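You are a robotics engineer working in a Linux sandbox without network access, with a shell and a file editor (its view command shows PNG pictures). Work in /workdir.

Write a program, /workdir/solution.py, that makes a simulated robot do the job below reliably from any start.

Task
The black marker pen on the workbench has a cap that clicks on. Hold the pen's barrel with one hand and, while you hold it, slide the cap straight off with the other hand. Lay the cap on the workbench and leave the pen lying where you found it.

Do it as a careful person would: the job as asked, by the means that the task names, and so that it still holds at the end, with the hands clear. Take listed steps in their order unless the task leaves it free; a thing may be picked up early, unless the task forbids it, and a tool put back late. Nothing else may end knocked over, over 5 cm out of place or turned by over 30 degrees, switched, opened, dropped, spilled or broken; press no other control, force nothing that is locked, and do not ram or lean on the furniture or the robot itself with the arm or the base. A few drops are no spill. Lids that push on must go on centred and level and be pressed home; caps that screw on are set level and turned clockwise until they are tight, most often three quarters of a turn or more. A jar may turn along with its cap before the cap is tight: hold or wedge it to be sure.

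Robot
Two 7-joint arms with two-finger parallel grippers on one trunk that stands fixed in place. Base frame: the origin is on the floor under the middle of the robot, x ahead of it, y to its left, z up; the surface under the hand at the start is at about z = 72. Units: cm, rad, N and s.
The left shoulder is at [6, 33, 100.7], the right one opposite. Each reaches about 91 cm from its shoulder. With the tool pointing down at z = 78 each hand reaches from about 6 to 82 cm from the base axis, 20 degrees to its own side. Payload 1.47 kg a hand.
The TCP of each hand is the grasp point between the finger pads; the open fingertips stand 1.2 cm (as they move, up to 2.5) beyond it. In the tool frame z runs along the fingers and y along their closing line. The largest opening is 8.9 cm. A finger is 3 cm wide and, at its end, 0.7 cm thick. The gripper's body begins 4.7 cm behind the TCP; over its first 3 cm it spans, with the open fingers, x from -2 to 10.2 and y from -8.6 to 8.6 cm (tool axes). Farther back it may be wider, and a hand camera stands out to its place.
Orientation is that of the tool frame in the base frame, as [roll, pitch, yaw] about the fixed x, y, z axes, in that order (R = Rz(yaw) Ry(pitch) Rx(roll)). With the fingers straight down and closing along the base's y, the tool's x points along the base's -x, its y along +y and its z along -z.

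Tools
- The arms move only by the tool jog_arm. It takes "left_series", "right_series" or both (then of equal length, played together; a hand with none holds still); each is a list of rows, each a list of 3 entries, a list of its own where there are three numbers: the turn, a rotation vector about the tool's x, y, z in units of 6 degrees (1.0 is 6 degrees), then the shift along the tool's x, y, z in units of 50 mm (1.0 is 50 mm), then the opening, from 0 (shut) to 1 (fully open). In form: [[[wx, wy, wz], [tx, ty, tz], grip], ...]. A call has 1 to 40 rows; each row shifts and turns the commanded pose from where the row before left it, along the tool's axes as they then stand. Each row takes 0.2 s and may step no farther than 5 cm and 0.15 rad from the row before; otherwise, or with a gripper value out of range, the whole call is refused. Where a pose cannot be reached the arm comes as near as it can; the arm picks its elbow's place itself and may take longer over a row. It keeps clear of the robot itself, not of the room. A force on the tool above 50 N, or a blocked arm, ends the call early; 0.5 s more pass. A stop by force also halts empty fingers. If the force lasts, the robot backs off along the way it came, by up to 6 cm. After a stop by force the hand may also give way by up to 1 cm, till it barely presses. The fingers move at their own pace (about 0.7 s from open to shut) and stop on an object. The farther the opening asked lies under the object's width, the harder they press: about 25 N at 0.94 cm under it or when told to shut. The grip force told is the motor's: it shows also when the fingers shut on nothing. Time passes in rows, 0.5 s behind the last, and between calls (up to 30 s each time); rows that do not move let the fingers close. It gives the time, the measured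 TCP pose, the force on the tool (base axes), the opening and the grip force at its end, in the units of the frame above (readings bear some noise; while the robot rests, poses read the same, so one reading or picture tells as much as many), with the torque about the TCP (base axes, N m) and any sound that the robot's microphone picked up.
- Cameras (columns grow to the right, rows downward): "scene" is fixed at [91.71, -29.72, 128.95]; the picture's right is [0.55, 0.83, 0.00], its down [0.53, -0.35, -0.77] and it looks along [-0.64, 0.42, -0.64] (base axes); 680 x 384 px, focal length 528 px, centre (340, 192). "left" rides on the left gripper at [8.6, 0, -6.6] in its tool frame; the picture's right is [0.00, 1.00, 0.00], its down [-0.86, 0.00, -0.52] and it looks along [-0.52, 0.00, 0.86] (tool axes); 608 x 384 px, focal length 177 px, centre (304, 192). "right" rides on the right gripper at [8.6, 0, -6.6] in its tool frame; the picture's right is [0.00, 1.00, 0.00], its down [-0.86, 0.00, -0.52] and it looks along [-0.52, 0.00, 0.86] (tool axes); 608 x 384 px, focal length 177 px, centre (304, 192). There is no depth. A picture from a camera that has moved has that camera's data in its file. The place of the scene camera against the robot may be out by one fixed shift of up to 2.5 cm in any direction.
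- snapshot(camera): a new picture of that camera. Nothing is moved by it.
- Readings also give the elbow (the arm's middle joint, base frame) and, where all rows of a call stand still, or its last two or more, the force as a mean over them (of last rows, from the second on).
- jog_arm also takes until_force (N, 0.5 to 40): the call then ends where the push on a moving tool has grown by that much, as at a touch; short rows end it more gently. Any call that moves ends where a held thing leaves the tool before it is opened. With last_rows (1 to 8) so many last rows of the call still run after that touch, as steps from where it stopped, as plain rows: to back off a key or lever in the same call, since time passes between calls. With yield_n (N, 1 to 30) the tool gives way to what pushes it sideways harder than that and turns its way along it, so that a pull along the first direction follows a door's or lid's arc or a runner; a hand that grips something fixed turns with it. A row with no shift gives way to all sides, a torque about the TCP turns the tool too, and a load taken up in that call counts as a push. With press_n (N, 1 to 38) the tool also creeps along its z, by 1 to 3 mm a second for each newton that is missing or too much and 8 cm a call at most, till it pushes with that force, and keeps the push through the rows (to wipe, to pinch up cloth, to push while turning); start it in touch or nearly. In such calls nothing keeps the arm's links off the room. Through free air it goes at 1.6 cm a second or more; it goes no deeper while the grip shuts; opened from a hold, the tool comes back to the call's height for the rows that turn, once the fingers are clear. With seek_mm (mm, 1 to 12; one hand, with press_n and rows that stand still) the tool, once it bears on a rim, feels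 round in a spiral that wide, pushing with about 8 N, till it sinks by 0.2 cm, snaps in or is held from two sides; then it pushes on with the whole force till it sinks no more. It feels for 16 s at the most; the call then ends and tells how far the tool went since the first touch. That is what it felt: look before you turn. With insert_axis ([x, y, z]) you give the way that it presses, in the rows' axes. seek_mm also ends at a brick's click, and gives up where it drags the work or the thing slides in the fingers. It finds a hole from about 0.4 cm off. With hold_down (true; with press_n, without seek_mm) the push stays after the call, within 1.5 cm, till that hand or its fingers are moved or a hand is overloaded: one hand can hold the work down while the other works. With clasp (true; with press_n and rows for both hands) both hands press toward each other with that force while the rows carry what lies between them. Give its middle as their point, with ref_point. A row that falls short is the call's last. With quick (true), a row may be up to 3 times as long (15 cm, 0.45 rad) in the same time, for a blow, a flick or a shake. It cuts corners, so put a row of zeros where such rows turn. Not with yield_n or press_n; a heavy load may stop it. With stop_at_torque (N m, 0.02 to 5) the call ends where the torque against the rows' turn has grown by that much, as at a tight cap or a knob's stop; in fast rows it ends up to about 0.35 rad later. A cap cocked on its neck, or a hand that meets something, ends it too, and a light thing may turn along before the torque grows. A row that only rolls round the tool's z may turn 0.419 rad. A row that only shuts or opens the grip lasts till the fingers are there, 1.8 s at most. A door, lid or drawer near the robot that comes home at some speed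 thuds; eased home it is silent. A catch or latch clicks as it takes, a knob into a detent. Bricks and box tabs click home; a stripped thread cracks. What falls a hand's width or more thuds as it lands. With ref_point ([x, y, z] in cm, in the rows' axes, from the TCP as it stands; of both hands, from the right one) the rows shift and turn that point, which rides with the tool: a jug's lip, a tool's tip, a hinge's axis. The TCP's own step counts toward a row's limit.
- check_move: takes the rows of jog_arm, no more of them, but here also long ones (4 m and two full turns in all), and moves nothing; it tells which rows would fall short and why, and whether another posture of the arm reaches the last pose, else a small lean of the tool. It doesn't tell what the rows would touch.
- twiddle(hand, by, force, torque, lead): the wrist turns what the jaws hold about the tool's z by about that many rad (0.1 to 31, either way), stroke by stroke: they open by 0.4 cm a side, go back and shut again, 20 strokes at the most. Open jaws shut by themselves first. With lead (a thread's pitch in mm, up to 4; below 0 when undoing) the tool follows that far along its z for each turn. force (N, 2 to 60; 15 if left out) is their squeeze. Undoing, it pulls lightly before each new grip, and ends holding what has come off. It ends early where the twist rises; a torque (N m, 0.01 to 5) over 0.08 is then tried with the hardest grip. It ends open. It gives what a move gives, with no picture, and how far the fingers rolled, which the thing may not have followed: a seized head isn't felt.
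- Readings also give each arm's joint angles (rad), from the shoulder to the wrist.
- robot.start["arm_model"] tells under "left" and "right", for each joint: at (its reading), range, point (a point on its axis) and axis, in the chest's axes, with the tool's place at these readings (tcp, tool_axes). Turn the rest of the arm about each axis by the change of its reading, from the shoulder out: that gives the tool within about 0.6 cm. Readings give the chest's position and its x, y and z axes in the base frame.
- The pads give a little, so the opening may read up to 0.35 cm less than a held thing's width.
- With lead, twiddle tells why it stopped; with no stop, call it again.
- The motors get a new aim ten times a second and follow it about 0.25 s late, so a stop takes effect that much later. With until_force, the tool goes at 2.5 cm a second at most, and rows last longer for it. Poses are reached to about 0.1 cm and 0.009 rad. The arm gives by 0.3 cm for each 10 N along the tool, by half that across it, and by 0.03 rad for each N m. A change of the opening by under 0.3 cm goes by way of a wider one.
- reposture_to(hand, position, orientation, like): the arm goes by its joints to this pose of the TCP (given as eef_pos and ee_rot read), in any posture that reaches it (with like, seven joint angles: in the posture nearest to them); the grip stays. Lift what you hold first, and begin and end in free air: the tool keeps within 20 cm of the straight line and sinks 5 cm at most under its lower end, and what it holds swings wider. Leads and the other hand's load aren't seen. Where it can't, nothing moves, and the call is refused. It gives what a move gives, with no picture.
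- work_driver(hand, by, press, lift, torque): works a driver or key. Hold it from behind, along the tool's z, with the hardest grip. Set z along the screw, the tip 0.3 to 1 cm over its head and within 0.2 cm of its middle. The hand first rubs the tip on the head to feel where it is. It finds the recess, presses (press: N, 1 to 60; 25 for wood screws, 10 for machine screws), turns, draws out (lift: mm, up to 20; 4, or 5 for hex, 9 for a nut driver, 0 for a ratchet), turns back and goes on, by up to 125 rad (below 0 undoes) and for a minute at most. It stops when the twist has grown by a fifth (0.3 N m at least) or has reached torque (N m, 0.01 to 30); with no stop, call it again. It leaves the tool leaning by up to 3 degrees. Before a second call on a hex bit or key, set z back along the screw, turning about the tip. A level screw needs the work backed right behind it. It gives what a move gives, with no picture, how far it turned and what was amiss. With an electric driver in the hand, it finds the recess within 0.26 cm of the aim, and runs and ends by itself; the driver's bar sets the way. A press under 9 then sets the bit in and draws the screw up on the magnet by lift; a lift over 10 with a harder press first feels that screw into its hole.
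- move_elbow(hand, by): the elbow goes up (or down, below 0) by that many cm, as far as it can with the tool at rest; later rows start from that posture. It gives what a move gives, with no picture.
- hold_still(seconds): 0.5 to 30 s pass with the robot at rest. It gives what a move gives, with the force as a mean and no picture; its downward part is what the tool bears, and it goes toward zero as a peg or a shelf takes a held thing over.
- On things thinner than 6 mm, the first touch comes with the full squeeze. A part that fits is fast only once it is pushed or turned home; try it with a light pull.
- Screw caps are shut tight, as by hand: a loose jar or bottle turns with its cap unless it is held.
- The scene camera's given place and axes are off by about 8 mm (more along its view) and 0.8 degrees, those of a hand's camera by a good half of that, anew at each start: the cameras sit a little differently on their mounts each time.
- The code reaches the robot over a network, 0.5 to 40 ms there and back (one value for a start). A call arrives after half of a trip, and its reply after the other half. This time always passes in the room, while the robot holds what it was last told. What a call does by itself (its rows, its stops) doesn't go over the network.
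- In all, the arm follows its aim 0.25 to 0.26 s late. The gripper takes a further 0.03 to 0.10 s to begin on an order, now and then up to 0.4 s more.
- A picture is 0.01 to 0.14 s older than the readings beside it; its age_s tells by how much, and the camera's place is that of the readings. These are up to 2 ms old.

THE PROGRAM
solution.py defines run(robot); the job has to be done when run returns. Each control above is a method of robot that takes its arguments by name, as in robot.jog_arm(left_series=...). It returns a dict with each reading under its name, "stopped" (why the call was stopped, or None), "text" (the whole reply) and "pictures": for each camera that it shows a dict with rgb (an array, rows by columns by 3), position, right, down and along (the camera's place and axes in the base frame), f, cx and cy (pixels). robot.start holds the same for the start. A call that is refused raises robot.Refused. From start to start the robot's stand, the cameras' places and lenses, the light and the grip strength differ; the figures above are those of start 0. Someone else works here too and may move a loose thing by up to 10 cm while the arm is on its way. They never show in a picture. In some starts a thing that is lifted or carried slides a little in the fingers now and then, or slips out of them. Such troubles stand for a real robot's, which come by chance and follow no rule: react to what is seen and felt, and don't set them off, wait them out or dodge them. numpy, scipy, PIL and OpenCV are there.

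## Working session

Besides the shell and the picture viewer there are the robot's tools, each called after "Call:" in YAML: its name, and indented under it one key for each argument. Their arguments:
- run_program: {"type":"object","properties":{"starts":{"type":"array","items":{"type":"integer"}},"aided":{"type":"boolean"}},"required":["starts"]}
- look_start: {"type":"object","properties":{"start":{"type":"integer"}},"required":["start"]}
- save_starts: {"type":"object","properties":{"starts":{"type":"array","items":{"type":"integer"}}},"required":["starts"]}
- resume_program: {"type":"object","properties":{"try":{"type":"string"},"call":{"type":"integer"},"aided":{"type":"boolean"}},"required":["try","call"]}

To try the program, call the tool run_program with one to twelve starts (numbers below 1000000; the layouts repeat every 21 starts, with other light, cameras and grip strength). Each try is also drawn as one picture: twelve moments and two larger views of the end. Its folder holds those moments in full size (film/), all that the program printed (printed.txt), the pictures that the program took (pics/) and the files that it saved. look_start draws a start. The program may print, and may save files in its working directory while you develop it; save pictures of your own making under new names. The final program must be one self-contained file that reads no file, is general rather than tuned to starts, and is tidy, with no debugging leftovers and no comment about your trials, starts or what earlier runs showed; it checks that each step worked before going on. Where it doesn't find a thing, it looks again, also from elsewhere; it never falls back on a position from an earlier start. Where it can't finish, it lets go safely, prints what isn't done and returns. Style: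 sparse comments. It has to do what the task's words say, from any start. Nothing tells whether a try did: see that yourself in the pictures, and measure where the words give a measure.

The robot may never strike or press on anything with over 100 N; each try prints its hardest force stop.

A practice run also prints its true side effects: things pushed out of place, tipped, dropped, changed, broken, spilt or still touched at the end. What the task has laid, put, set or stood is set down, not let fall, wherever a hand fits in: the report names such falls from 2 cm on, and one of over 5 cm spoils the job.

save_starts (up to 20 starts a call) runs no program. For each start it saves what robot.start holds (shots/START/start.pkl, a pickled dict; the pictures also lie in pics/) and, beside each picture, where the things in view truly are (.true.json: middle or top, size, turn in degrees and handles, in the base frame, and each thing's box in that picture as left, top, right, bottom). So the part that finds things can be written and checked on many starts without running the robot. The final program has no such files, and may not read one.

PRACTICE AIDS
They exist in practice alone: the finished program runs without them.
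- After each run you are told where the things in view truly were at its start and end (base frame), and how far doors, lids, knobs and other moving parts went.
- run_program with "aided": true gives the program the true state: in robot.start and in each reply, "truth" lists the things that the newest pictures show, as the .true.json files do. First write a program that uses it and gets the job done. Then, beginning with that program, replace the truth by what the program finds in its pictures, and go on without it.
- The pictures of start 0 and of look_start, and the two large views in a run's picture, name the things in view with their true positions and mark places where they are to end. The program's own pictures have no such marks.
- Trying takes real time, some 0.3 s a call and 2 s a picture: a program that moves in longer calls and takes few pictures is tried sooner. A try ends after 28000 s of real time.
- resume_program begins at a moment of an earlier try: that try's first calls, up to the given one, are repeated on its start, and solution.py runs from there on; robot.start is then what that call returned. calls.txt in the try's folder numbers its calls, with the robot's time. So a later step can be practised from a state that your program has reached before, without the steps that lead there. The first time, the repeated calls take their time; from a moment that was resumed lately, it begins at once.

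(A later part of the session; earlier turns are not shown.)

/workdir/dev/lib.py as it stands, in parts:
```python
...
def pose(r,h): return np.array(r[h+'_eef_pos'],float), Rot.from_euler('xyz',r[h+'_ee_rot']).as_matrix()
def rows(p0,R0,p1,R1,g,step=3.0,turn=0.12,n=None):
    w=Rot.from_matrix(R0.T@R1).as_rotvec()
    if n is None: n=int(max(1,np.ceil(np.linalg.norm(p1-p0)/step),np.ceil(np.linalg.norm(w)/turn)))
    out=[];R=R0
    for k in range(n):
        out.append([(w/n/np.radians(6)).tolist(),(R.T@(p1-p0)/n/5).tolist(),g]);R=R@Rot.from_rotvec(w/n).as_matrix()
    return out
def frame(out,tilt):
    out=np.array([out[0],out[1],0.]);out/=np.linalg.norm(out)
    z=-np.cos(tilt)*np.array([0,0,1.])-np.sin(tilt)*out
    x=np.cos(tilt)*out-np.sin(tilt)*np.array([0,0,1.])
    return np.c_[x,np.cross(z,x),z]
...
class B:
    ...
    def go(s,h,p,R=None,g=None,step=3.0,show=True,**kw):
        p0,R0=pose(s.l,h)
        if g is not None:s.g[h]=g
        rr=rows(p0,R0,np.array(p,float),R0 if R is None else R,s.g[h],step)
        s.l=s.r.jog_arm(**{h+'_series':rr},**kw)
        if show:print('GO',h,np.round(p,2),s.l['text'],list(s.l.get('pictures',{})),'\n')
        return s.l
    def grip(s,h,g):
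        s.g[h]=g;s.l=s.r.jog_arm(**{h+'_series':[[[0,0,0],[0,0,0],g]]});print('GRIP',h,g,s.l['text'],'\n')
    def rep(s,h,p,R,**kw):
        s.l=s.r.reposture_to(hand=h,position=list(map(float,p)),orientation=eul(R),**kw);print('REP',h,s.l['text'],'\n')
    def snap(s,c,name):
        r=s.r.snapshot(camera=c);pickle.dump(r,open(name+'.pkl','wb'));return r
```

```bash
cd /workdir; ls -R runs/003_start7; head -60 runs/003_start7/printed.txt; cat runs/003_start7/calls.txt | cut -c1-200
```

```text
runs/003_start7:
a0.pkl
a1.pkl
a2.pkl
a3.pkl
calls.txt
film
film.png
pics
printed.txt
solution.py

runs/003_start7/film:
00_0s.png
01_10s.png
02_10s.png
03_10s.png
04_10s.png
05_13s.png
06_13s.png
07_19s.png
08_19s.png
09_22s.png
10_22s.png
11_22s.png

runs/003_start7/pics:
000_left.json
000_left.png
000_right.json
000_right.png
000_scene.json
000_scene.png
004_left.json
004_left.png
005_scene.json
005_scene.png
008_scene.json
008_scene.png
028_scene.json
028_scene.png
dict_keys(['stopped', 'text', 'clock', 'left_eef_pos', 'left_ee_rot', 'left_wrist_force', 'left_wrist_torque', 'left_finger_gap', 'left_grip_force', 'left_joint angles', 'left_elbow', 'right_eef_pos', 'right_ee_rot', 'right_wrist_force', 'right_wrist_torque', 'right_finger_gap', 'right_grip_force', 'right_joint angles', 'right_elbow', 'chest position', 'chest axes', 'truth', 'pictures', 'arm_model'])
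REP right clock: 4.7
left_eef_pos: [43.41, 16.06, 100.45]
left_ee_rot: [-3.141, 0.0, 3.141]
left_wrist_force: [-0.4, -0.4, -0.2]
left_wrist_torque: [0.01, 0.01, 0.01]
left_finger_gap: 8.9
left_grip_force: 0.2
left_joint angles: [0.688, -0.227, -0.239, 2.164, -0.058, 1.199, -2.667]
left_elbow: [5.58, 34.95, 130.38]
right_eef_pos: [50.02, -18.04, 89.97]
right_ee_rot: [-3.141, 0.002, -1.569]
right_wrist_force: [-0.2, 1.2, -0.4]
right_wrist_torque: [0.01, -0.01, -0.01]
right_finger_gap: 8.88
right_grip_force: 0.0
right_joint angles: [-1.478, -1.075, 1.433, 2.079, 1.075, 1.447, 1.148]
right_elbow: [9.13, -7.33, 115.34]
chest position: [0.01, -0.01, 100.7]
chest axes: [[1.0, 0.0, 0.0], [0.0, 1.0, 0.0], [0.0, 0.0, 1.0]] 

REP left clock: 10.4
left_eef_pos: [49.96, 22.05, 89.97]
left_ee_rot: [3.141, -0.002, 1.569]
left_wrist_force: [0.2, -0.2, -0.8]
left_wrist_torque: [0.01, 0.01, -0.01]
left_finger_gap: 8.9
left_grip_force: 0.0
left_joint angles: [0.339, 0.028, -0.094, 2.213, 0.002, 0.901, 1.812]
left_elbow: [11.98, 31.74, 129.94]
right_eef_pos: [50.01, -18.03, 89.98]
right_ee_rot: [3.142, 0.004, -1.567]
right_wrist_force: [-0.2, 0.1, -0.5]
right_wrist_torque: [-0.04, 0.01, 0.01]
right_finger_gap: 8.88
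right_grip_force: 0.1
right_joint angles: [-1.478, -1.075, 1.433, 2.079, 1.073, 1.445, 1.148]
right_elbow: [9.13, -7.33, 115.34]
chest position: [0.01, -0.01, 100.7]
chest axes: [[1.0, 0.0, 0.0], [0.0, 1.0, 0.0], [0.0, 0.0, 1.0]] 

dict_keys(['stopped', 'text', 'taken', 'truth', 'pictures']) taken
GO right [ 52 -10  84] clock: 11.9
left_eef_pos: [49.98, 22.01, 89.99]
left_ee_rot: [3.14, -0.002, 1.567]
left_wrist_force: [0.8, -0.2, 0.5]
left_wrist_torque: [-0.01, 0.02, 0.01]
left_finger_gap: 8.9
left_grip_force: 0.1
left_joint angles: [0.339, 0.028, -0.094, 2.213, 0.002, 0.901, 1.812]
left_elbow: [11.98, 31.74, 129.94]
right_eef_pos: [51.9, -10.01, 83.85]
right_ee_rot: [-3.141, 0.002, -1.571]
right_wrist_force: [-0.6, 0.5, 0.3]
right_wrist_torque: [0.0, -0.01, -0.02]
right_finger_gap: 3.5
right_grip_force: 0.1
right_joint angles: [-1.515, -1.162, 1.618, 1.943, 1.204, 1.386, 1.297]
right_elbow: [9.42, -5.79, 112.13]
right joints allow a turn about the tool's z of: [1.745, -4.887]
1 4.7 s reposture_to
2 10.4 s reposture_to
3 10.4 s snapshot
4 10.4 s snapshot
5 11.9 s jog_arm
6 13.2 s jog_arm
7 13.2 s snapshot
8 13.9 s jog_arm
9 14.6 s jog_arm
10 14.7 s check_move
11 15.3 s jog_arm
12 16.3 s jog_arm
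13 16.3 s check_move
14 17.0 s jog_arm
15 17.8 s jog_arm
16 17.8 s check_move
17 18.5 s jog_arm
18 19.2 s jog_arm
19 19.2 s check_move
20 19.9 s jog_arm
21 20.6 s jog_arm
22 20.6 s check_move
23 21.5 s jog_arm
24 22.4 s jog_arm
25 22.4 s check_move
26 22.4 s snapshot
```

View /workdir/runs/003_start7/film.png

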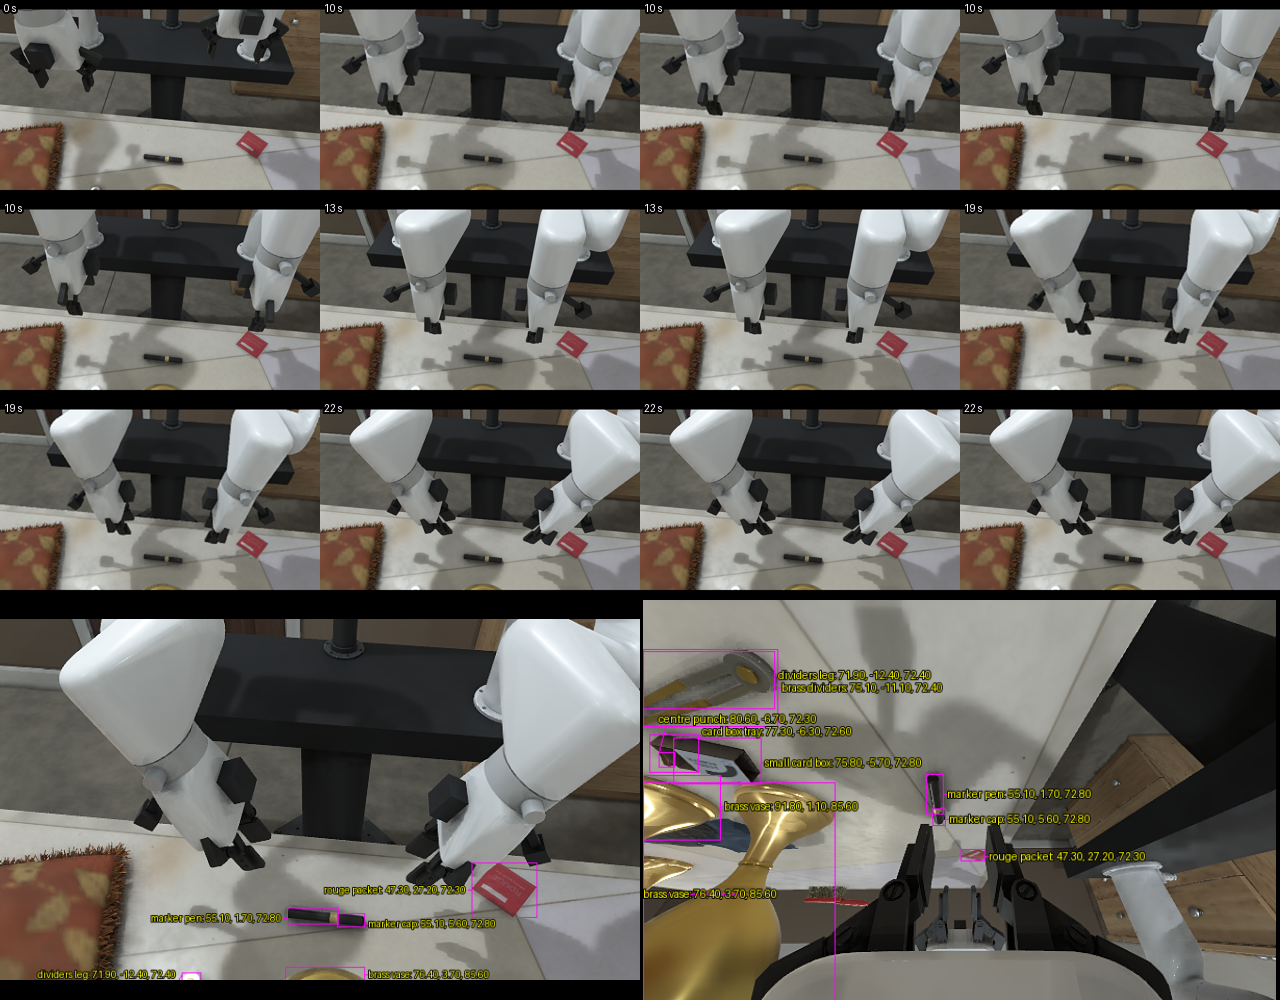

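```bash
cd /workdir; cat > dev/geo.py <<'E'
import pickle,numpy as np,cv2,sys
sys.path.insert(0,'dev')
from lib import *
def proj(c,P):
    d=np.array(P)-c['position'];return np.array([c['cx']+c['f']*d@c['right']/(d@c['along']),c['cy']+c['f']*d@c['down']/(d@c['along'])])
c=pickle.load(open('runs/003_start7/a2.pkl','rb'))['pictures']['scene']
im=cv2.resize(c['rgb'],None,fx=3,fy=3,interpolation=cv2.INTER_CUBIC)
for p,e in (([51.86,-10.02,83.86],[-3.141,0.002,-1.571]),([52.07,13.95,84.24],[-3.138,-0.002,1.569])):
    R=Rot.from_euler('xyz',e).as_matrix()
    for x in range(-8,12,2):
        for z in range(-20,4,2):
            u=(proj(c,p+R@[x,0,z])+0.5)*3
            cv2.circle(im,tuple(map(int,u)),3 if x and z else 5,(255,0,0) if x and z else (0,255,0),-1)
cv2.imwrite('dev/t.png',im[:,300:1700,::-1])
print({k:v for k,v in c.items() if k!='rgb'})
E
python dev/geo.py
```

```text
{'position': array([ 86.97,   2.27, 133.96]), 'right': array([-0.1021,  0.9948,  0.    ]), 'down': array([ 0.7306,  0.075 , -0.6787]), 'along': array([-0.6751, -0.0693, -0.7345]), 'f': 527.5, 'cx': 340.0, 'cy': 192.0, 'age_s': 0.046}
```

View /workdir/dev/t.png

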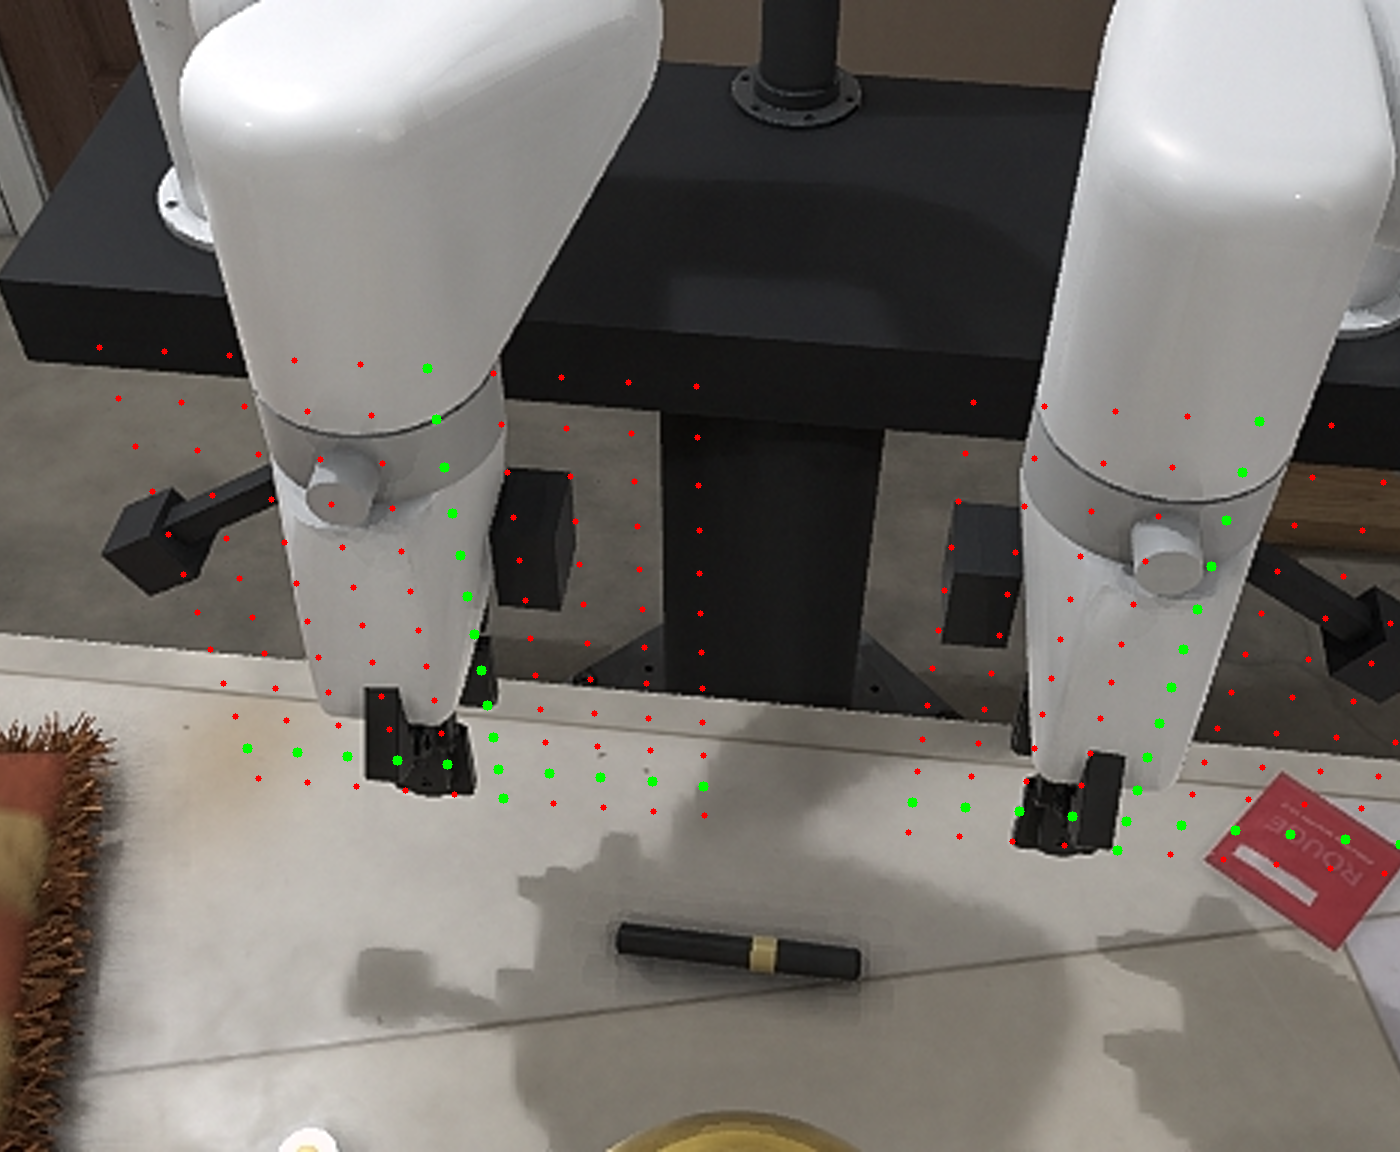

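```bash
cd /workdir; python - <<'E'
import pickle,numpy as np
for i in range(40):
    s=pickle.load(open(f'shots/{i}/start.pkl','rb'))
    print(i,s['left_joint angles'],s['right_joint angles'],s['left_ee_rot'],s['right_ee_rot'],s['pictures']['left']['f'],s['pictures']['right']['f'], s['chest position'])
E
cat dev/lib.py > solution.py; cat >> solution.py <<'E'
def run(robot):
    b=B(robot)
    T={t['name']:np.array(t['centre']) for t in robot.start['truth'] if 'centre' in t}
    pen,cap=T['marker pen'],T['marker cap']
    like=[0.3,0.1,0,2.1,0,0.9,1.8]
    t=np.radians(19)
    RR,RL=frame([0,-1],t),frame([0,1],t)
    b.rep('right',[48,-18,90],frame([0,-1],0),like=like)
    b.rep('left',[48,22,90],frame([0,1],0),like=like)
    pr=pen+[0,-3.4,0]; pl=cap+[0,0.6,0]
    b.go('right',pr+[0,0,10],RR,g=0.4)
    b.snap('right','r0')
    b.go('right',pr+[0,0,3.5],RR)
    b.go('right',pr+[0,0,3.5],RR)
    b.go('right',pr+[0,0,0],RR,step=0.2,until_force=3)
    b.snap('right','r1')
    p,_=pose(b.l,'right')
    b.go('right',p+[0,0,0.3],RR)
    b.grip('right',0.0)
    b.snap('right','r2')
    b.go('left',pl+[0,2,10],RL,g=0.4)
    b.snap('left','l0')
    b.go('left',pl+[0,2,3.5],RL)
    b.go('left',pl+[0,0,3.5],RL,step=0.3,until_force=4)
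    b.go('left',pl+[0,0,0],RL,step=0.2,until_force=3)
    b.snap('left','l1')
    b.snap('scene','s1')
    p,_=pose(b.l,'left')
    b.go('left',p+[0,0,0.3],RL)
    b.grip('left',0.0)
    b.snap('left','l2')
    for k in range(8):
        p,_=pose(b.l,'left')
        b.l=robot.jog_arm(left_series=rows(p,RL,p+[0,0.2 if k<5 else 1.5,0],RL,0.0,step=0.3));print('PULL',b.l['text'])
    b.snap('left','l3');b.snap('right','r3');b.snap('scene','s3')
    b.grip('left',0.4);b.grip('right',0.4)
    for h in('left','right'):
        p,_=pose(b.l,h);b.go(h,p+[0,0,8])
    b.snap('left','l4');b.snap('right','r4');b.snap('scene','s4')
E
```

```text
0 [0.063, 0.033, 0.216, 1.988, -0.009, 1.121, -2.859] [-0.988, 0.663, 1.464, 1.831, -0.688, 1.302, -2.478] [3.141, 0.0, -3.141] [3.141, 0.0, 3.141] 177.1 177.1 [-0.02, 0.01, 100.69]
1 [0.874, -0.398, -0.459, 2.218, -0.18, 1.288, -2.644] [1.443, -0.41, -0.897, 2.171, -0.333, 1.251, -2.443] [-3.141, 0.0, 3.142] [3.141, 0.0, -3.142] 177.1 177.1 [-0.0, -0.01, 100.71]
2 [1.595, -0.496, -1.192, 2.128, -0.485, 1.248, -2.527] [1.984, -0.672, -1.538, 1.737, -0.677, 1.461, -2.595] [-3.141, 0.002, 3.141] [3.142, 0.002, 3.14] 177.1 177.1 [0.01, 0.0, 100.68]
3 [1.702, -0.407, -1.297, 2.11, -0.424, 1.182, -2.545] [-0.983, 0.702, 1.463, 1.737, -0.714, 1.375, -2.527] [3.141, 0.0, 3.142] [3.141, 0.0, 3.142] 177.1 177.1 [0.0, -0.01, 100.7]
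4 [0.695, -0.225, -0.237, 2.107, -0.056, 1.253, -2.662] [1.422, -0.485, -0.876, 2.189, -0.38, 1.299, -2.428] [-3.142, 0.0, 3.141] [3.141, 0.0, -3.142] 177.1 177.1 [-0.01, -0.01, 100.7]
5 [1.691, -0.408, -1.304, 2.138, -0.433, 1.155, -2.546] [1.344, -0.55, -0.812, 2.201, -0.398, 1.358, -2.44] [-3.142, 0.0, 3.142] [3.142, 0.0, 3.141] 177.1 177.1 [-0.0, -0.01, 100.72]
6 [2.143, -0.632, -1.658, 1.93, -0.674, 1.23, -2.417] [0.82, -0.147, -0.323, 2.112, -0.051, 1.169, -2.62] [-3.141, 0.001, -3.141] [3.142, 0.0, -3.141] 177.1 177.1 [-0.0, -0.01, 100.71]
7 [0.688, -0.227, -0.241, 2.164, -0.058, 1.199, -2.667] [-1.026, 0.602, 1.587, 1.906, -0.628, 1.306, -2.389] [-3.141, 0.0, 3.141] [-3.142, 0.0, 3.142] 177.1 177.1 [0.01, -0.01, 100.7]
8 [0.667, -0.353, -0.278, 2.21, -0.099, 1.274, -2.707] [1.314, -0.222, -0.99, 2.096, -0.201, 1.176, -2.726] [-3.142, 0.0, -3.141] [-3.141, 0.0, 3.142] 177.1 177.1 [0.03, -0.0, 100.7]
9 [0.173, 0.003, 0.129, 2.065, 0.0, 1.073, -2.84] [1.717, -0.606, -1.197, 2.138, -0.583, 1.3, -2.377] [-3.141, 0.0, -3.141] [-3.141, 0.0, 3.14] 177.1 177.1 [0.01, 0.02, 100.7]
10 [0.072, 0.021, 0.211, 2.059, -0.005, 1.063, -2.857] [-0.976, 0.318, 1.351, 2.079, -0.365, 1.023, -2.581] [3.142, 0.0, 3.141] [-3.142, 0.0, 3.142] 177.1 177.1 [-0.0, 0.01, 100.7]
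11 [0.684, -0.227, -0.243, 2.19, -0.059, 1.173, -2.67] [1.41, -0.518, -0.862, 2.19, -0.398, 1.325, -2.423] [-3.141, 0.0, -3.142] [3.141, 0.0, 3.142] 177.1 177.1 [-0.0, -0.02, 100.7]
12 [0.538, -0.079, -0.206, 2.11, -0.017, 1.11, -2.801] [-1.066, 0.501, 1.566, 1.965, -0.538, 1.223, -2.443] [3.142, 0.0, -3.142] [-3.141, 0.0, 3.141] 177.1 177.1 [-0.01, -0.0, 100.7]
13 [0.866, -0.431, -0.463, 2.241, -0.195, 1.295, -2.648] [1.946, -0.585, -1.546, 2.007, -0.628, 1.222, -2.492] [3.141, 0.0, 3.141] [-3.141, 0.002, 3.14] 177.1 177.1 [-0.01, 0.0, 100.7]
14 [-0.258, 0.127, 0.557, 2.042, -0.08, 0.991, -2.803] [1.443, -0.408, -0.88, 2.126, -0.323, 1.299, -2.445] [3.141, 0.0, 3.142] [-3.142, 0.0, -3.142] 177.1 177.1 [0.01, -0.0, 100.7]
15 [1.297, -0.518, -0.874, 2.176, -0.401, 1.335, -2.552] [1.852, -0.531, -1.532, 2.14, -0.602, 1.105, -2.517] [-3.141, 0.0, -3.142] [-3.142, 0.002, 3.14] 177.1 177.1 [0.01, 0.0, 100.7]
16 [1.52, -0.55, -1.148, 2.18, -0.527, 1.251, -2.527] [-1.353, 0.485, 1.728, 1.909, -0.492, 1.344, -2.625] [-3.141, 0.002, -3.142] [-3.141, 0.0, 3.14] 177.1 177.1 [-0.01, -0.0, 100.7]
17 [-0.518, 0.375, 0.841, 1.752, -0.304, 1.15, -2.73] [1.454, -0.333, -0.89, 2.1, -0.269, 1.267, -2.468] [3.141, 0.0, 3.141] [-3.141, 0.0, 3.142] 177.1 177.1 [-0.0, 0.01, 100.7]
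18 [0.667, -0.344, -0.276, 2.22, -0.098, 1.255, -2.705] [-0.915, 0.738, 1.452, 1.738, -0.75, 1.367, -2.457] [-3.142, 0.001, 3.141] [-3.142, 0.0, 3.141] 177.1 177.1 [0.01, 0.0, 100.71]
19 [1.81, -0.611, -1.307, 2.079, -0.613, 1.299, -2.398] [-0.449, 0.391, 0.824, 1.714, -0.307, 1.173, -2.683] [-3.141, 0.0, 3.141] [3.141, 0.0, 3.141] 177.1 177.1 [0.01, -0.01, 100.7]
20 [1.972, -0.904, -1.443, 1.754, -0.894, 1.555, -2.517] [-0.436, 0.391, 0.824, 1.7, -0.305, 1.187, -2.674] [-3.142, 0.0, -3.141] [-3.142, 0.0, -3.141] 177.1 177.1 [-0.02, -0.01, 100.71]
21 [1.405, -0.377, -1.101, 2.196, -0.368, 1.15, -2.651] [-0.929, 0.721, 1.463, 1.674, -0.726, 1.421, -2.512] [3.142, 0.002, 3.141] [3.141, 0.0, -3.141] 177.1 177.1 [-0.01, 0.01, 100.72]
22 [1.635, -0.438, -1.286, 2.203, -0.471, 1.117, -2.546] [1.866, -0.297, -1.527, 2.149, -0.347, 1.031, -2.616] [3.141, 0.0, 3.141] [3.141, 0.002, 3.14] 177.1 177.1 [0.0, -0.0, 100.7]
23 [2.035, -0.895, -1.442, 1.663, -0.887, 1.613, -2.524] [-0.873, 0.766, 1.407, 1.74, -0.78, 1.335, -2.442] [-3.141, 0.0, 3.142] [3.142, 0.0, -3.142] 177.1 177.1 [-0.01, -0.01, 100.69]
24 [2.175, -0.674, -1.669, 1.911, -0.714, 1.246, -2.395] [1.44, -0.428, -0.89, 2.171, -0.344, 1.267, -2.44] [-3.141, 0.0, -3.142] [-3.141, 0.0, 3.141] 177.1 177.1 [-0.01, -0.0, 100.7]
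25 [1.557, -0.522, -1.175, 2.162, -0.51, 1.241, -2.527] [1.454, -0.342, -0.885, 2.089, -0.274, 1.285, -2.464] [-3.141, 0.002, 3.142] [3.141, 0.0, -3.141] 177.1 177.1 [0.01, 0.01, 100.71]
26 [0.691, -0.209, -0.234, 2.14, -0.052, 1.208, -2.66] [-1.066, 0.311, 1.445, 2.046, -0.351, 1.084, -2.601] [3.142, 0.001, 3.142] [3.142, 0.0, -3.141] 177.1 177.1 [-0.0, 0.02, 100.7]
27 [0.274, -0.019, 0.066, 2.028, 0.002, 1.133, -2.803] [-0.916, 0.716, 1.566, 1.789, -0.728, 1.401, -2.346] [-3.142, 0.0, 3.141] [-3.142, 0.0, 3.142] 177.1 177.1 [-0.01, 0.01, 100.7]
28 [-0.588, 0.367, 0.84, 1.834, -0.309, 1.077, -2.775] [0.913, -0.171, -0.422, 2.149, -0.077, 1.15, -2.615] [3.141, 0.0, -3.142] [3.142, 0.0, -3.141] 177.1 177.1 [0.0, -0.01, 100.7]
29 [1.358, -0.435, -0.929, 2.162, -0.361, 1.271, -2.555] [0.195, 0.012, 0.113, 2.1, -0.002, 1.03, -2.833] [-3.141, 0.0, -3.142] [3.142, 0.0, 3.141] 177.1 177.1 [-0.01, -0.0, 100.71]
30 [-0.56, 0.532, 0.895, 1.679, -0.449, 1.15, -2.686] [-0.831, 0.799, 1.381, 1.691, -0.806, 1.351, -2.449] [3.142, 0.0, -3.141] [-3.142, 0.0, -3.141] 177.1 177.1 [-0.0, -0.01, 100.71]
31 [-0.471, 0.4, 0.827, 1.623, -0.307, 1.253, -2.728] [-0.913, 0.744, 1.428, 1.641, -0.744, 1.422, -2.543] [3.141, 0.0, 3.141] [3.141, 0.0, -3.142] 177.1 177.1 [0.0, -0.01, 100.71]
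32 [2.297, -0.744, -1.702, 1.728, -0.756, 1.365, -2.405] [-0.913, 0.681, 1.468, 1.88, -0.716, 1.269, -2.363] [-3.142, 0.002, 3.142] [3.142, 0.0, 3.142] 177.1 177.1 [-0.01, 0.01, 100.69]
33 [0.689, -0.202, -0.234, 2.169, -0.051, 1.169, -2.662] [1.609, -0.56, -1.115, 2.131, -0.517, 1.316, -2.436] [-3.142, 0.0, -3.141] [3.141, 0.0, 3.142] 177.1 177.1 [0.01, 0.0, 100.69]
34 [0.67, -0.326, -0.271, 2.21, -0.091, 1.248, -2.7] [1.606, -0.239, -1.3, 2.136, -0.262, 1.084, -2.705] [-3.141, 0.0, -3.141] [3.141, 0.0, 3.141] 177.1 177.1 [0.01, -0.01, 100.7]
35 [0.866, -0.433, -0.464, 2.243, -0.197, 1.297, -2.648] [1.644, -0.353, -1.339, 2.175, -0.389, 1.084, -2.63] [3.141, 0.0, -3.141] [-3.141, 0.0, -3.142] 177.1 177.1 [0.0, -0.01, 100.7]
36 [0.26, 0.012, 0.103, 2.115, -0.002, 1.016, -2.779] [-1.012, 0.581, 1.592, 1.946, -0.611, 1.271, -2.353] [3.142, 0.0, -3.142] [3.141, 0.0, -3.141] 177.1 177.1 [0.01, 0.01, 100.71]
37 [0.866, -0.435, -0.464, 2.243, -0.197, 1.297, -2.648] [1.36, -0.255, -1.093, 2.079, -0.243, 1.192, -2.772] [3.142, 0.0, -3.142] [3.142, 0.0, 3.141] 177.1 177.1 [0.01, -0.0, 100.7]
38 [0.867, -0.428, -0.463, 2.239, -0.194, 1.295, -2.648] [1.456, -0.3, -0.89, 2.087, -0.244, 1.255, -2.478] [-3.142, 0.0, -3.142] [-3.141, 0.0, -3.141] 177.1 177.1 [-0.01, 0.0, 100.69]
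39 [1.831, -0.578, -1.325, 2.058, -0.583, 1.293, -2.41] [1.41, -0.518, -0.866, 2.201, -0.401, 1.316, -2.421] [-3.141, 0.0, -3.141] [3.141, 0.0, -3.141] 177.1 177.1 [0.0, -0.0, 100.7]
```

Call:
run_program:
  starts: [7]
  aided: true

```text
start 7: the program ran to its end; ended at 41 s after 39 calls; force stops 0; side effects: none; picture: runs/004_start7/film.png
truly, at the start (base frame, cm): marker pen middle [55.1, 1.7, 72.8], turned 0.0 degrees; rouge packet middle [47.3, 27.2, 72.3], turned -128.0 degrees; marker cap middle [55.1, 5.6, 72.8], turned 0.0 degrees; dividers leg middle [71.9, -12.4, 72.4], turned to 0.0 degrees (shut 0.0, open 70.0); brass dividers middle [75.1, -11.1, 72.4], turned 14.0 degrees; brass vase middle [76.4, 3.7, 85.6], turned 10.0 degrees; small card box middle [75.8, -5.7, 72.8], turned -22.0 degrees; card box tray middle [77.3, -6.3, 72.6], slid to 1.7 (shut 0.0, open 3.2); tweezers arm middle [85.5, -15.1, 72.4], turned to -0.0 degrees (shut 0.0, open 6.0); fringed seat cushion middle [74.2, -49.3, 74.7]
truly, at the end (base frame, cm): marker pen middle [55.4, 1.7, 72.7], turned 179.0 degrees; marker cap middle [54.9, 11.2, 72.7], turned -1.0 degrees; rouge packet middle [47.3, 27.2, 72.3], turned -128.0 degrees; brass vase middle [76.4, 3.7, 85.6], turned 10.0 degrees; brass dividers middle [75.1, -11.1, 72.4], turned 14.0 degrees; dividers leg middle [71.9, -12.4, 72.4], turned to 0.0 degrees (shut 0.0, open 70.0); small card box middle [75.8, -5.7, 72.8], turned -22.0 degrees; card box tray middle [77.3, -6.3, 72.6], slid to 1.7 (shut 0.0, open 3.2); centre punch middle [80.6, -6.7, 72.3], turned -136.0 degrees; steel tweezers middle [86.0, -14.5, 72.4], turned -16.0 degrees; tweezers arm middle [85.5, -15.1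, 72.4], turned to -0.0 degrees (shut 0.0, open 6.0); brass vase middle [91.8, 1.1, 85.6], turned -40.0 degrees; denim rag middle [97.0, 15.6, 72.2], its own corners [[88.4, 21.7, 72.1], [89.4, 7.4, 72.1], [104.9, 10.6, 72.1], [103.4, 22.8, 72.3]], 100% lying open
truly, parts that move: dividers leg turns from 0 (shut) to 70 (open) degrees: 0 at the start, 0 to 0 on the way, 0 at the end; card box tray slides from 0 (shut) to 32 (open) mm: 17 at the start, 17 to 17 on the way, 17 at the end; tweezers arm turns from 0 (shut) to 6 (open) degrees: -0 at the start, -0 to -0 on the way, -0 at the end
0], [0.0, 0.0, 1.0]] 

GRIP right 0.4 clock: 38.4
left_eef_pos: [54.93, 11.73, 75.15]
left_ee_rot: [-3.142, 0.332, 1.579]
left_wrist_force: [-0.1, -0.6, -0.3]
left_mean force: [-0.06, -0.13, 0.02]
left_wrist_torque: [0.01, 0.0, -0.01]
left_finger_gap: 3.56
left_grip_force: 0.1
left_joint angles: [0.211, 0.515, 0.133, 2.068, 0.527, 0.51, 1.447]
left_elbow: [24.33, 28.05, 123.72]
right_eef_pos: [55.0, -1.72, 75.1]
right_ee_rot: [-3.136, 0.333, -1.574]
right_wrist_force: [-0.1, -0.3, -0.3]
right_mean force: [0.11, 0.22, 0.01]
right_wrist_torque: [0.0, -0.02, -0.02]
right_finger_gap: 3.53
right_grip_force: 0.0
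right_joint angles: [0.227, 0.63, 0.298, 1.936, 0.278, 0.459, 1.791]
right_elbow: [26.22, -26.76, 121.33]
right joints allow a turn about the tool's z of: [1.571, -5.76]
chest position: [0.01, -0.01, 100.7]
chest axes: [[1.0, 0.0, 0.0], [0.0, 1.0, 0.0], [0.0, 0.0, 1.0]] 

GO left [54.93 11.73 83.15] clock: 39.5
left_eef_pos: [55.0, 11.73, 83.1]
left_ee_rot: [-3.142, 0.332, 1.579]
left_wrist_force: [0.7, -0.1, -1.2]
left_wrist_torque: [-0.03, 0.0, 0.0]
left_finger_gap: 3.56
left_grip_force: 0.0
left_joint angles: [0.234, 0.339, 0.091, 2.065, 0.459, 0.681, 1.546]
left_elbow: [20.2, 29.18, 126.54]
right_eef_pos: [55.0, -1.72, 75.1]
right_ee_rot: [-3.136, 0.333, -1.574]
right_wrist_force: [0.3, -0.1, 0.5]
right_wrist_torque: [-0.04, 0.02, -0.03]
right_finger_gap: 3.53
right_grip_force: 0.0
right_joint angles: [0.227, 0.63, 0.298, 1.934, 0.278, 0.459, 1.791]
right_elbow: [26.22, -26.76, 121.33]
left joints allow a turn about the tool's z of: [5.585, -1.571]
chest position: [0.01, -0.01, 100.7]
chest axes: [[1.0, 0.0, 0.0], [0.0, 1.0, 0.0], [0.0, 0.0, 1.0]] [] 

GO right [55.   -1.72 83.1 ] clock: 40.6
left_eef_pos: [55.03, 11.73, 83.06]
left_ee_rot: [-3.142, 0.332, 1.579]
left_wrist_force: [0.3, -0.4, -0.6]
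left_wrist_torque: [-0.03, 0.0, -0.01]
left_finger_gap: 3.56
left_grip_force: 0.0
left_joint angles: [0.232, 0.342, 0.091, 2.063, 0.459, 0.682, 1.545]
left_elbow: [20.2, 29.18, 126.54]
right_eef_pos: [54.93, -1.74, 83.1]
right_ee_rot: [-3.136, 0.333, -1.574]
right_wrist_force: [0.5, 0.1, -0.1]
right_wrist_torque: [-0.03, 0.0, -0.02]
right_finger_gap: 3.53
right_grip_force: 0.1
right_joint angles: [0.225, 0.456, 0.291, 1.932, 0.283, 0.627, 1.836]
right_elbow: [22.32, -27.59, 124.94]
right joints allow a turn about the tool's z of: [1.396, -5.76]
chest position: [0.02, -0.01, 100.7]
chest axes: [[1.0, 0.0, -0.0001], [0.0, 1.0, 0.0], [0.0001, 0.0, 1.0]] []
```

```bash
cd /workdir; grep -vE "chest|elbow|allow|torque|^$|joint ang" runs/004_start7/printed.txt | awk '/^(GO|REP|GRIP|PULL)/{printf "\n"} {gsub(/left_/,"L");gsub(/right_/,"R");gsub(/eef_pos: /,"p");gsub(/ee_rot: /,"r");gsub(/wrist_force: /,"F");gsub(/finger_gap: /,"g");gsub(/grip_force: /,"gf");gsub(/, /,",");printf "%s ",$0}'
```

```text
REP right clock: 5.5 Lp[43.41,16.05,100.46] Lr[-3.141,0.0,3.141] LF[-0.4,-0.4,-0.2] Lg8.9 Lgf0.2 Rp[48.04,-18.03,89.99] Rr[3.14,0.003,-1.573] RF[-0.2,1.2,-0.4] Rg8.88 Rgf0.0 
REP left clock: 11.2 Lp[47.95,22.07,89.97] Lr[-3.14,-0.002,1.567] LF[0.2,-0.2,-0.8] Lg8.9 Lgf0.0 Rp[48.03,-18.01,89.99] Rr[3.14,0.003,-1.571] RF[0.1,-0.6,0.1] Rg8.88 Rgf0.2 
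GO right [55.1 -1.7 82.8] clock: 13.1 Lp[47.95,22.03,89.99] Lr[-3.14,-0.002,1.565] LF[0.1,0.2,-0.3] Lg8.9 Lgf0.1 Rp[55.07,-1.7,82.71] Rr[-3.14,0.328,-1.572] RF[0.0,0.2,-0.5] Rg3.51 Rgf0.1 
GO right [55.1 -1.7 76.3] clock: 14.3 Lp[47.96,22.05,89.99] Lr[-3.14,-0.002,1.567] LF[-0.5,-0.5,-0.3] Lg8.9 Lgf0.1 Rp[55.18,-1.64,76.47] Rr[-3.138,0.33,-1.571] RF[0.5,-0.3,0.3] Rg3.51 Rgf0.1 
GO right [55.1 -1.7 76.3] clock: 15.0 Lp[47.96,22.05,89.99] Lr[-3.14,-0.002,1.567] LF[-0.6,-0.4,-0.3] Lg8.9 Lgf0.1 Rp[55.04,-1.7,76.33] Rr[3.138,0.335,-1.568] RF[0.5,-0.2,1.0] Rg3.51 Rgf0.0 
GO right [55.1 -1.7 72.8] clock: 17.2 Lp[47.96,22.05,89.99] Lr[-3.14,-0.002,1.567] LF[0.5,0.0,-0.1] Lg8.9 Lgf0.0 Rp[55.02,-1.73,74.84] Rr[3.138,0.333,-1.568] RF[-0.5,0.6,0.2] Rg3.51 Rgf0.1 stopped in row 9 (right hand): the force on the tool changed by as much as was asked; the commanded pose now lies on the row's line,as far along as the tool got []  
GO right [55.02 -1.73 75.14] clock: 17.9 Lp[47.96,22.05,89.99] Lr[-3.14,-0.002,1.567] LF[0.2,0.3,-0.6] Lg8.9 Lgf0.0 Rp[55.01,-1.73,75.12] Rr[3.136,0.333,-1.576] RF[0.6,0.4,0.6] Rg3.51 Rgf0.1 
GRIP right 0.0 clock: 19.1 Lp[47.96,22.05,89.99] Lr[-3.14,-0.002,1.567] LF[-1.0,-0.8,-0.5] Lmean force: [-0.06,-0.08,0.09] Lg8.9 Lgf0.0 Rp[55.0,-1.73,75.12] Rr[-3.136,0.333,-1.574] RF[-0.5,0.4,-0.3] Rmean force: [0.16,-0.14,-0.08] Rg1.44 Rgf25.9 
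GO left [55.1  8.2 82.8] clock: 20.9 Lp[55.25,8.04,82.64] Lr[3.141,0.331,1.569] LF[0.1,0.4,0.0] Lg3.55 Lgf0.0 Rp[55.0,-1.74,75.12] Rr[-3.136,0.333,-1.574] RF[0.5,-0.1,-0.3] Rg1.44 Rgf26.3 
GO left [55.1  8.2 76.3] clock: 22.0 Lp[55.06,8.27,76.51] Lr[3.14,0.333,1.569] LF[1.2,-0.4,0.4] Lg3.55 Lgf0.1 Rp[54.99,-1.73,75.12] Rr[-3.137,0.333,-1.573] RF[0.5,0.1,0.3] Rg1.44 Rgf25.5 
GO left [55.1  6.2 76.3] clock: 23.9 Lp[55.01,6.29,76.32] Lr[3.14,0.331,1.569] LF[-0.2,0.0,-0.3] Lg3.55 Lgf0.0 Rp[55.0,-1.73,75.11] Rr[-3.137,0.334,-1.574] RF[0.8,-0.2,0.9] Rg1.44 Rgf26.4 
GO left [55.1  6.2 72.8] clock: 26.3 Lp[55.06,6.18,74.82] Lr[-3.142,0.331,1.569] LF[0.1,0.9,0.8] Lg3.55 Lgf0.0 Rp[55.0,-1.74,75.11] Rr[-3.137,0.334,-1.574] RF[0.6,-0.8,-0.3] Rg1.44 Rgf25.7 stopped in row 9 (left hand): the force on the tool changed by as much as was asked; the commanded pose now lies on the row's line,as far along as the tool got []  
GO left [55.06  6.18 75.12] clock: 27.0 Lp[54.97,6.17,75.18] Lr[-3.141,0.332,1.578] LF[0.4,0.4,0.5] Lg3.55 Lgf0.1 Rp[55.0,-1.73,75.11] Rr[-3.137,0.334,-1.574] RF[-0.2,0.7,-0.7] Rg1.44 Rgf26.3 
GRIP left 0.0 clock: 28.1 Lp[54.97,6.17,75.18] Lr[-3.141,0.332,1.58] LF[-0.7,-0.7,0.4] Lmean force: [-0.16,-0.21,0.08] Lg1.8 Lgf25.9 Rp[55.0,-1.74,75.11] Rr[-3.137,0.334,-1.574] RF[-0.4,0.1,-0.3] Rmean force: [0.03,-0.03,-0.13] Rg1.44 Rgf26.1 
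PULL clock: 28.9 Lp[54.95,6.3,75.2] Lr[-3.142,0.333,1.579] LF[0.4,-2.3,0.2] Lg1.8 Lgf25.4 Rp[54.97,-1.62,75.11] Rr[-3.137,0.335,-1.574] RF[0.1,2.2,-0.1] Rg1.44 Rgf26.6 
PULL clock: 29.6 Lp[54.94,6.43,75.15] Lr[3.141,0.337,1.58] LF[-0.5,-4.3,0.1] Lg1.8 Lgf25.7 Rp[54.92,-1.51,75.11] Rr[-3.136,0.337,-1.572] RF[0.7,3.5,0.1] Rg1.44 Rgf26.2 
PULL clock: 30.3 Lp[54.9,6.54,75.19] Lr[3.141,0.337,1.578] LF[0.0,-5.0,-0.8] Lg1.8 Lgf26.6 Rp[54.91,-1.42,75.15] Rr[-3.136,0.339,-1.572] RF[0.2,4.6,0.4] Rg1.44 Rgf26.2 
PULL clock: 31.0 Lp[54.87,6.62,75.17] Lr[3.141,0.339,1.578] LF[0.8,-6.9,-0.3] Lg1.8 Lgf25.8 Rp[54.89,-1.32,75.14] Rr[-3.136,0.339,-1.572] RF[-0.9,5.2,1.0] Rg1.44 Rgf25.8 
PULL clock: 31.7 Lp[54.95,7.28,75.15] Lr[-3.141,0.333,1.579] LF[-0.3,0.2,1.1] Lg1.8 Lgf25.9 Rp[55.01,-1.75,75.07] Rr[-3.138,0.335,-1.572] RF[-1.2,-1.0,-0.4] Rg1.44 Rgf26.2 heard: pop 
PULL clock: 33.4 Lp[54.98,8.76,75.13] Lr[-3.141,0.332,1.578] LF[-0.7,0.4,-0.1] Lg1.8 Lgf26.2 Rp[55.0,-1.72,75.1] Rr[-3.136,0.333,-1.574] RF[-0.2,1.0,-0.6] Rg1.44 Rgf25.8 
PULL clock: 34.9 Lp[54.96,10.22,75.18] Lr[-3.142,0.333,1.58] LF[-0.2,-0.2,0.9] Lg1.8 Lgf25.7 Rp[55.0,-1.72,75.1] Rr[-3.136,0.333,-1.574] RF[0.4,-0.1,-0.5] Rg1.44 Rgf26.3 
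PULL clock: 36.4 Lp[54.92,11.75,75.15] Lr[-3.142,0.332,1.579] LF[-0.3,0.3,0.5] Lg1.8 Lgf26.0 Rp[55.0,-1.72,75.11] Rr[-3.136,0.333,-1.574] RF[0.2,-0.3,0.9] Rg1.44 Rgf25.9 
GRIP left 0.4 clock: 37.3 Lp[54.93,11.73,75.15] Lr[-3.142,0.332,1.579] LF[-0.2,-0.2,-0.5] Lmean force: [0.17,0.17,-0.24] Lg3.56 Lgf0.1 Rp[55.0,-1.72,75.1] Rr[-3.136,0.333,-1.574] RF[0.1,-0.5,-0.2] Rmean force: [0.08,0.15,-0.16] Rg1.44 Rgf25.5 
GRIP right 0.4 clock: 38.4 Lp[54.93,11.73,75.15] Lr[-3.142,0.332,1.579] LF[-0.1,-0.6,-0.3] Lmean force: [-0.06,-0.13,0.02] Lg3.56 Lgf0.1 Rp[55.0,-1.72,75.1] Rr[-3.136,0.333,-1.574] RF[-0.1,-0.3,-0.3] Rmean force: [0.11,0.22,0.01] Rg3.53 Rgf0.0 
GO left [54.93 11.73 83.15] clock: 39.5 Lp[55.0,11.73,83.1] Lr[-3.142,0.332,1.579] LF[0.7,-0.1,-1.2] Lg3.56 Lgf0.0 Rp[55.0,-1.72,75.1] Rr[-3.136,0.333,-1.574] RF[0.3,-0.1,0.5] Rg3.53 Rgf0.0 
GO right [55.   -1.72 83.1 ] clock: 40.6 Lp[55.03,11.73,83.06] Lr[-3.142,0.332,1.579] LF[0.3,-0.4,-0.6] Lg3.56 Lgf0.0 Rp[54.93,-1.74,83.1] Rr[-3.136,0.333,-1.574] RF[0.5,0.1,-0.1] Rg3.53 Rgf0.1 
```

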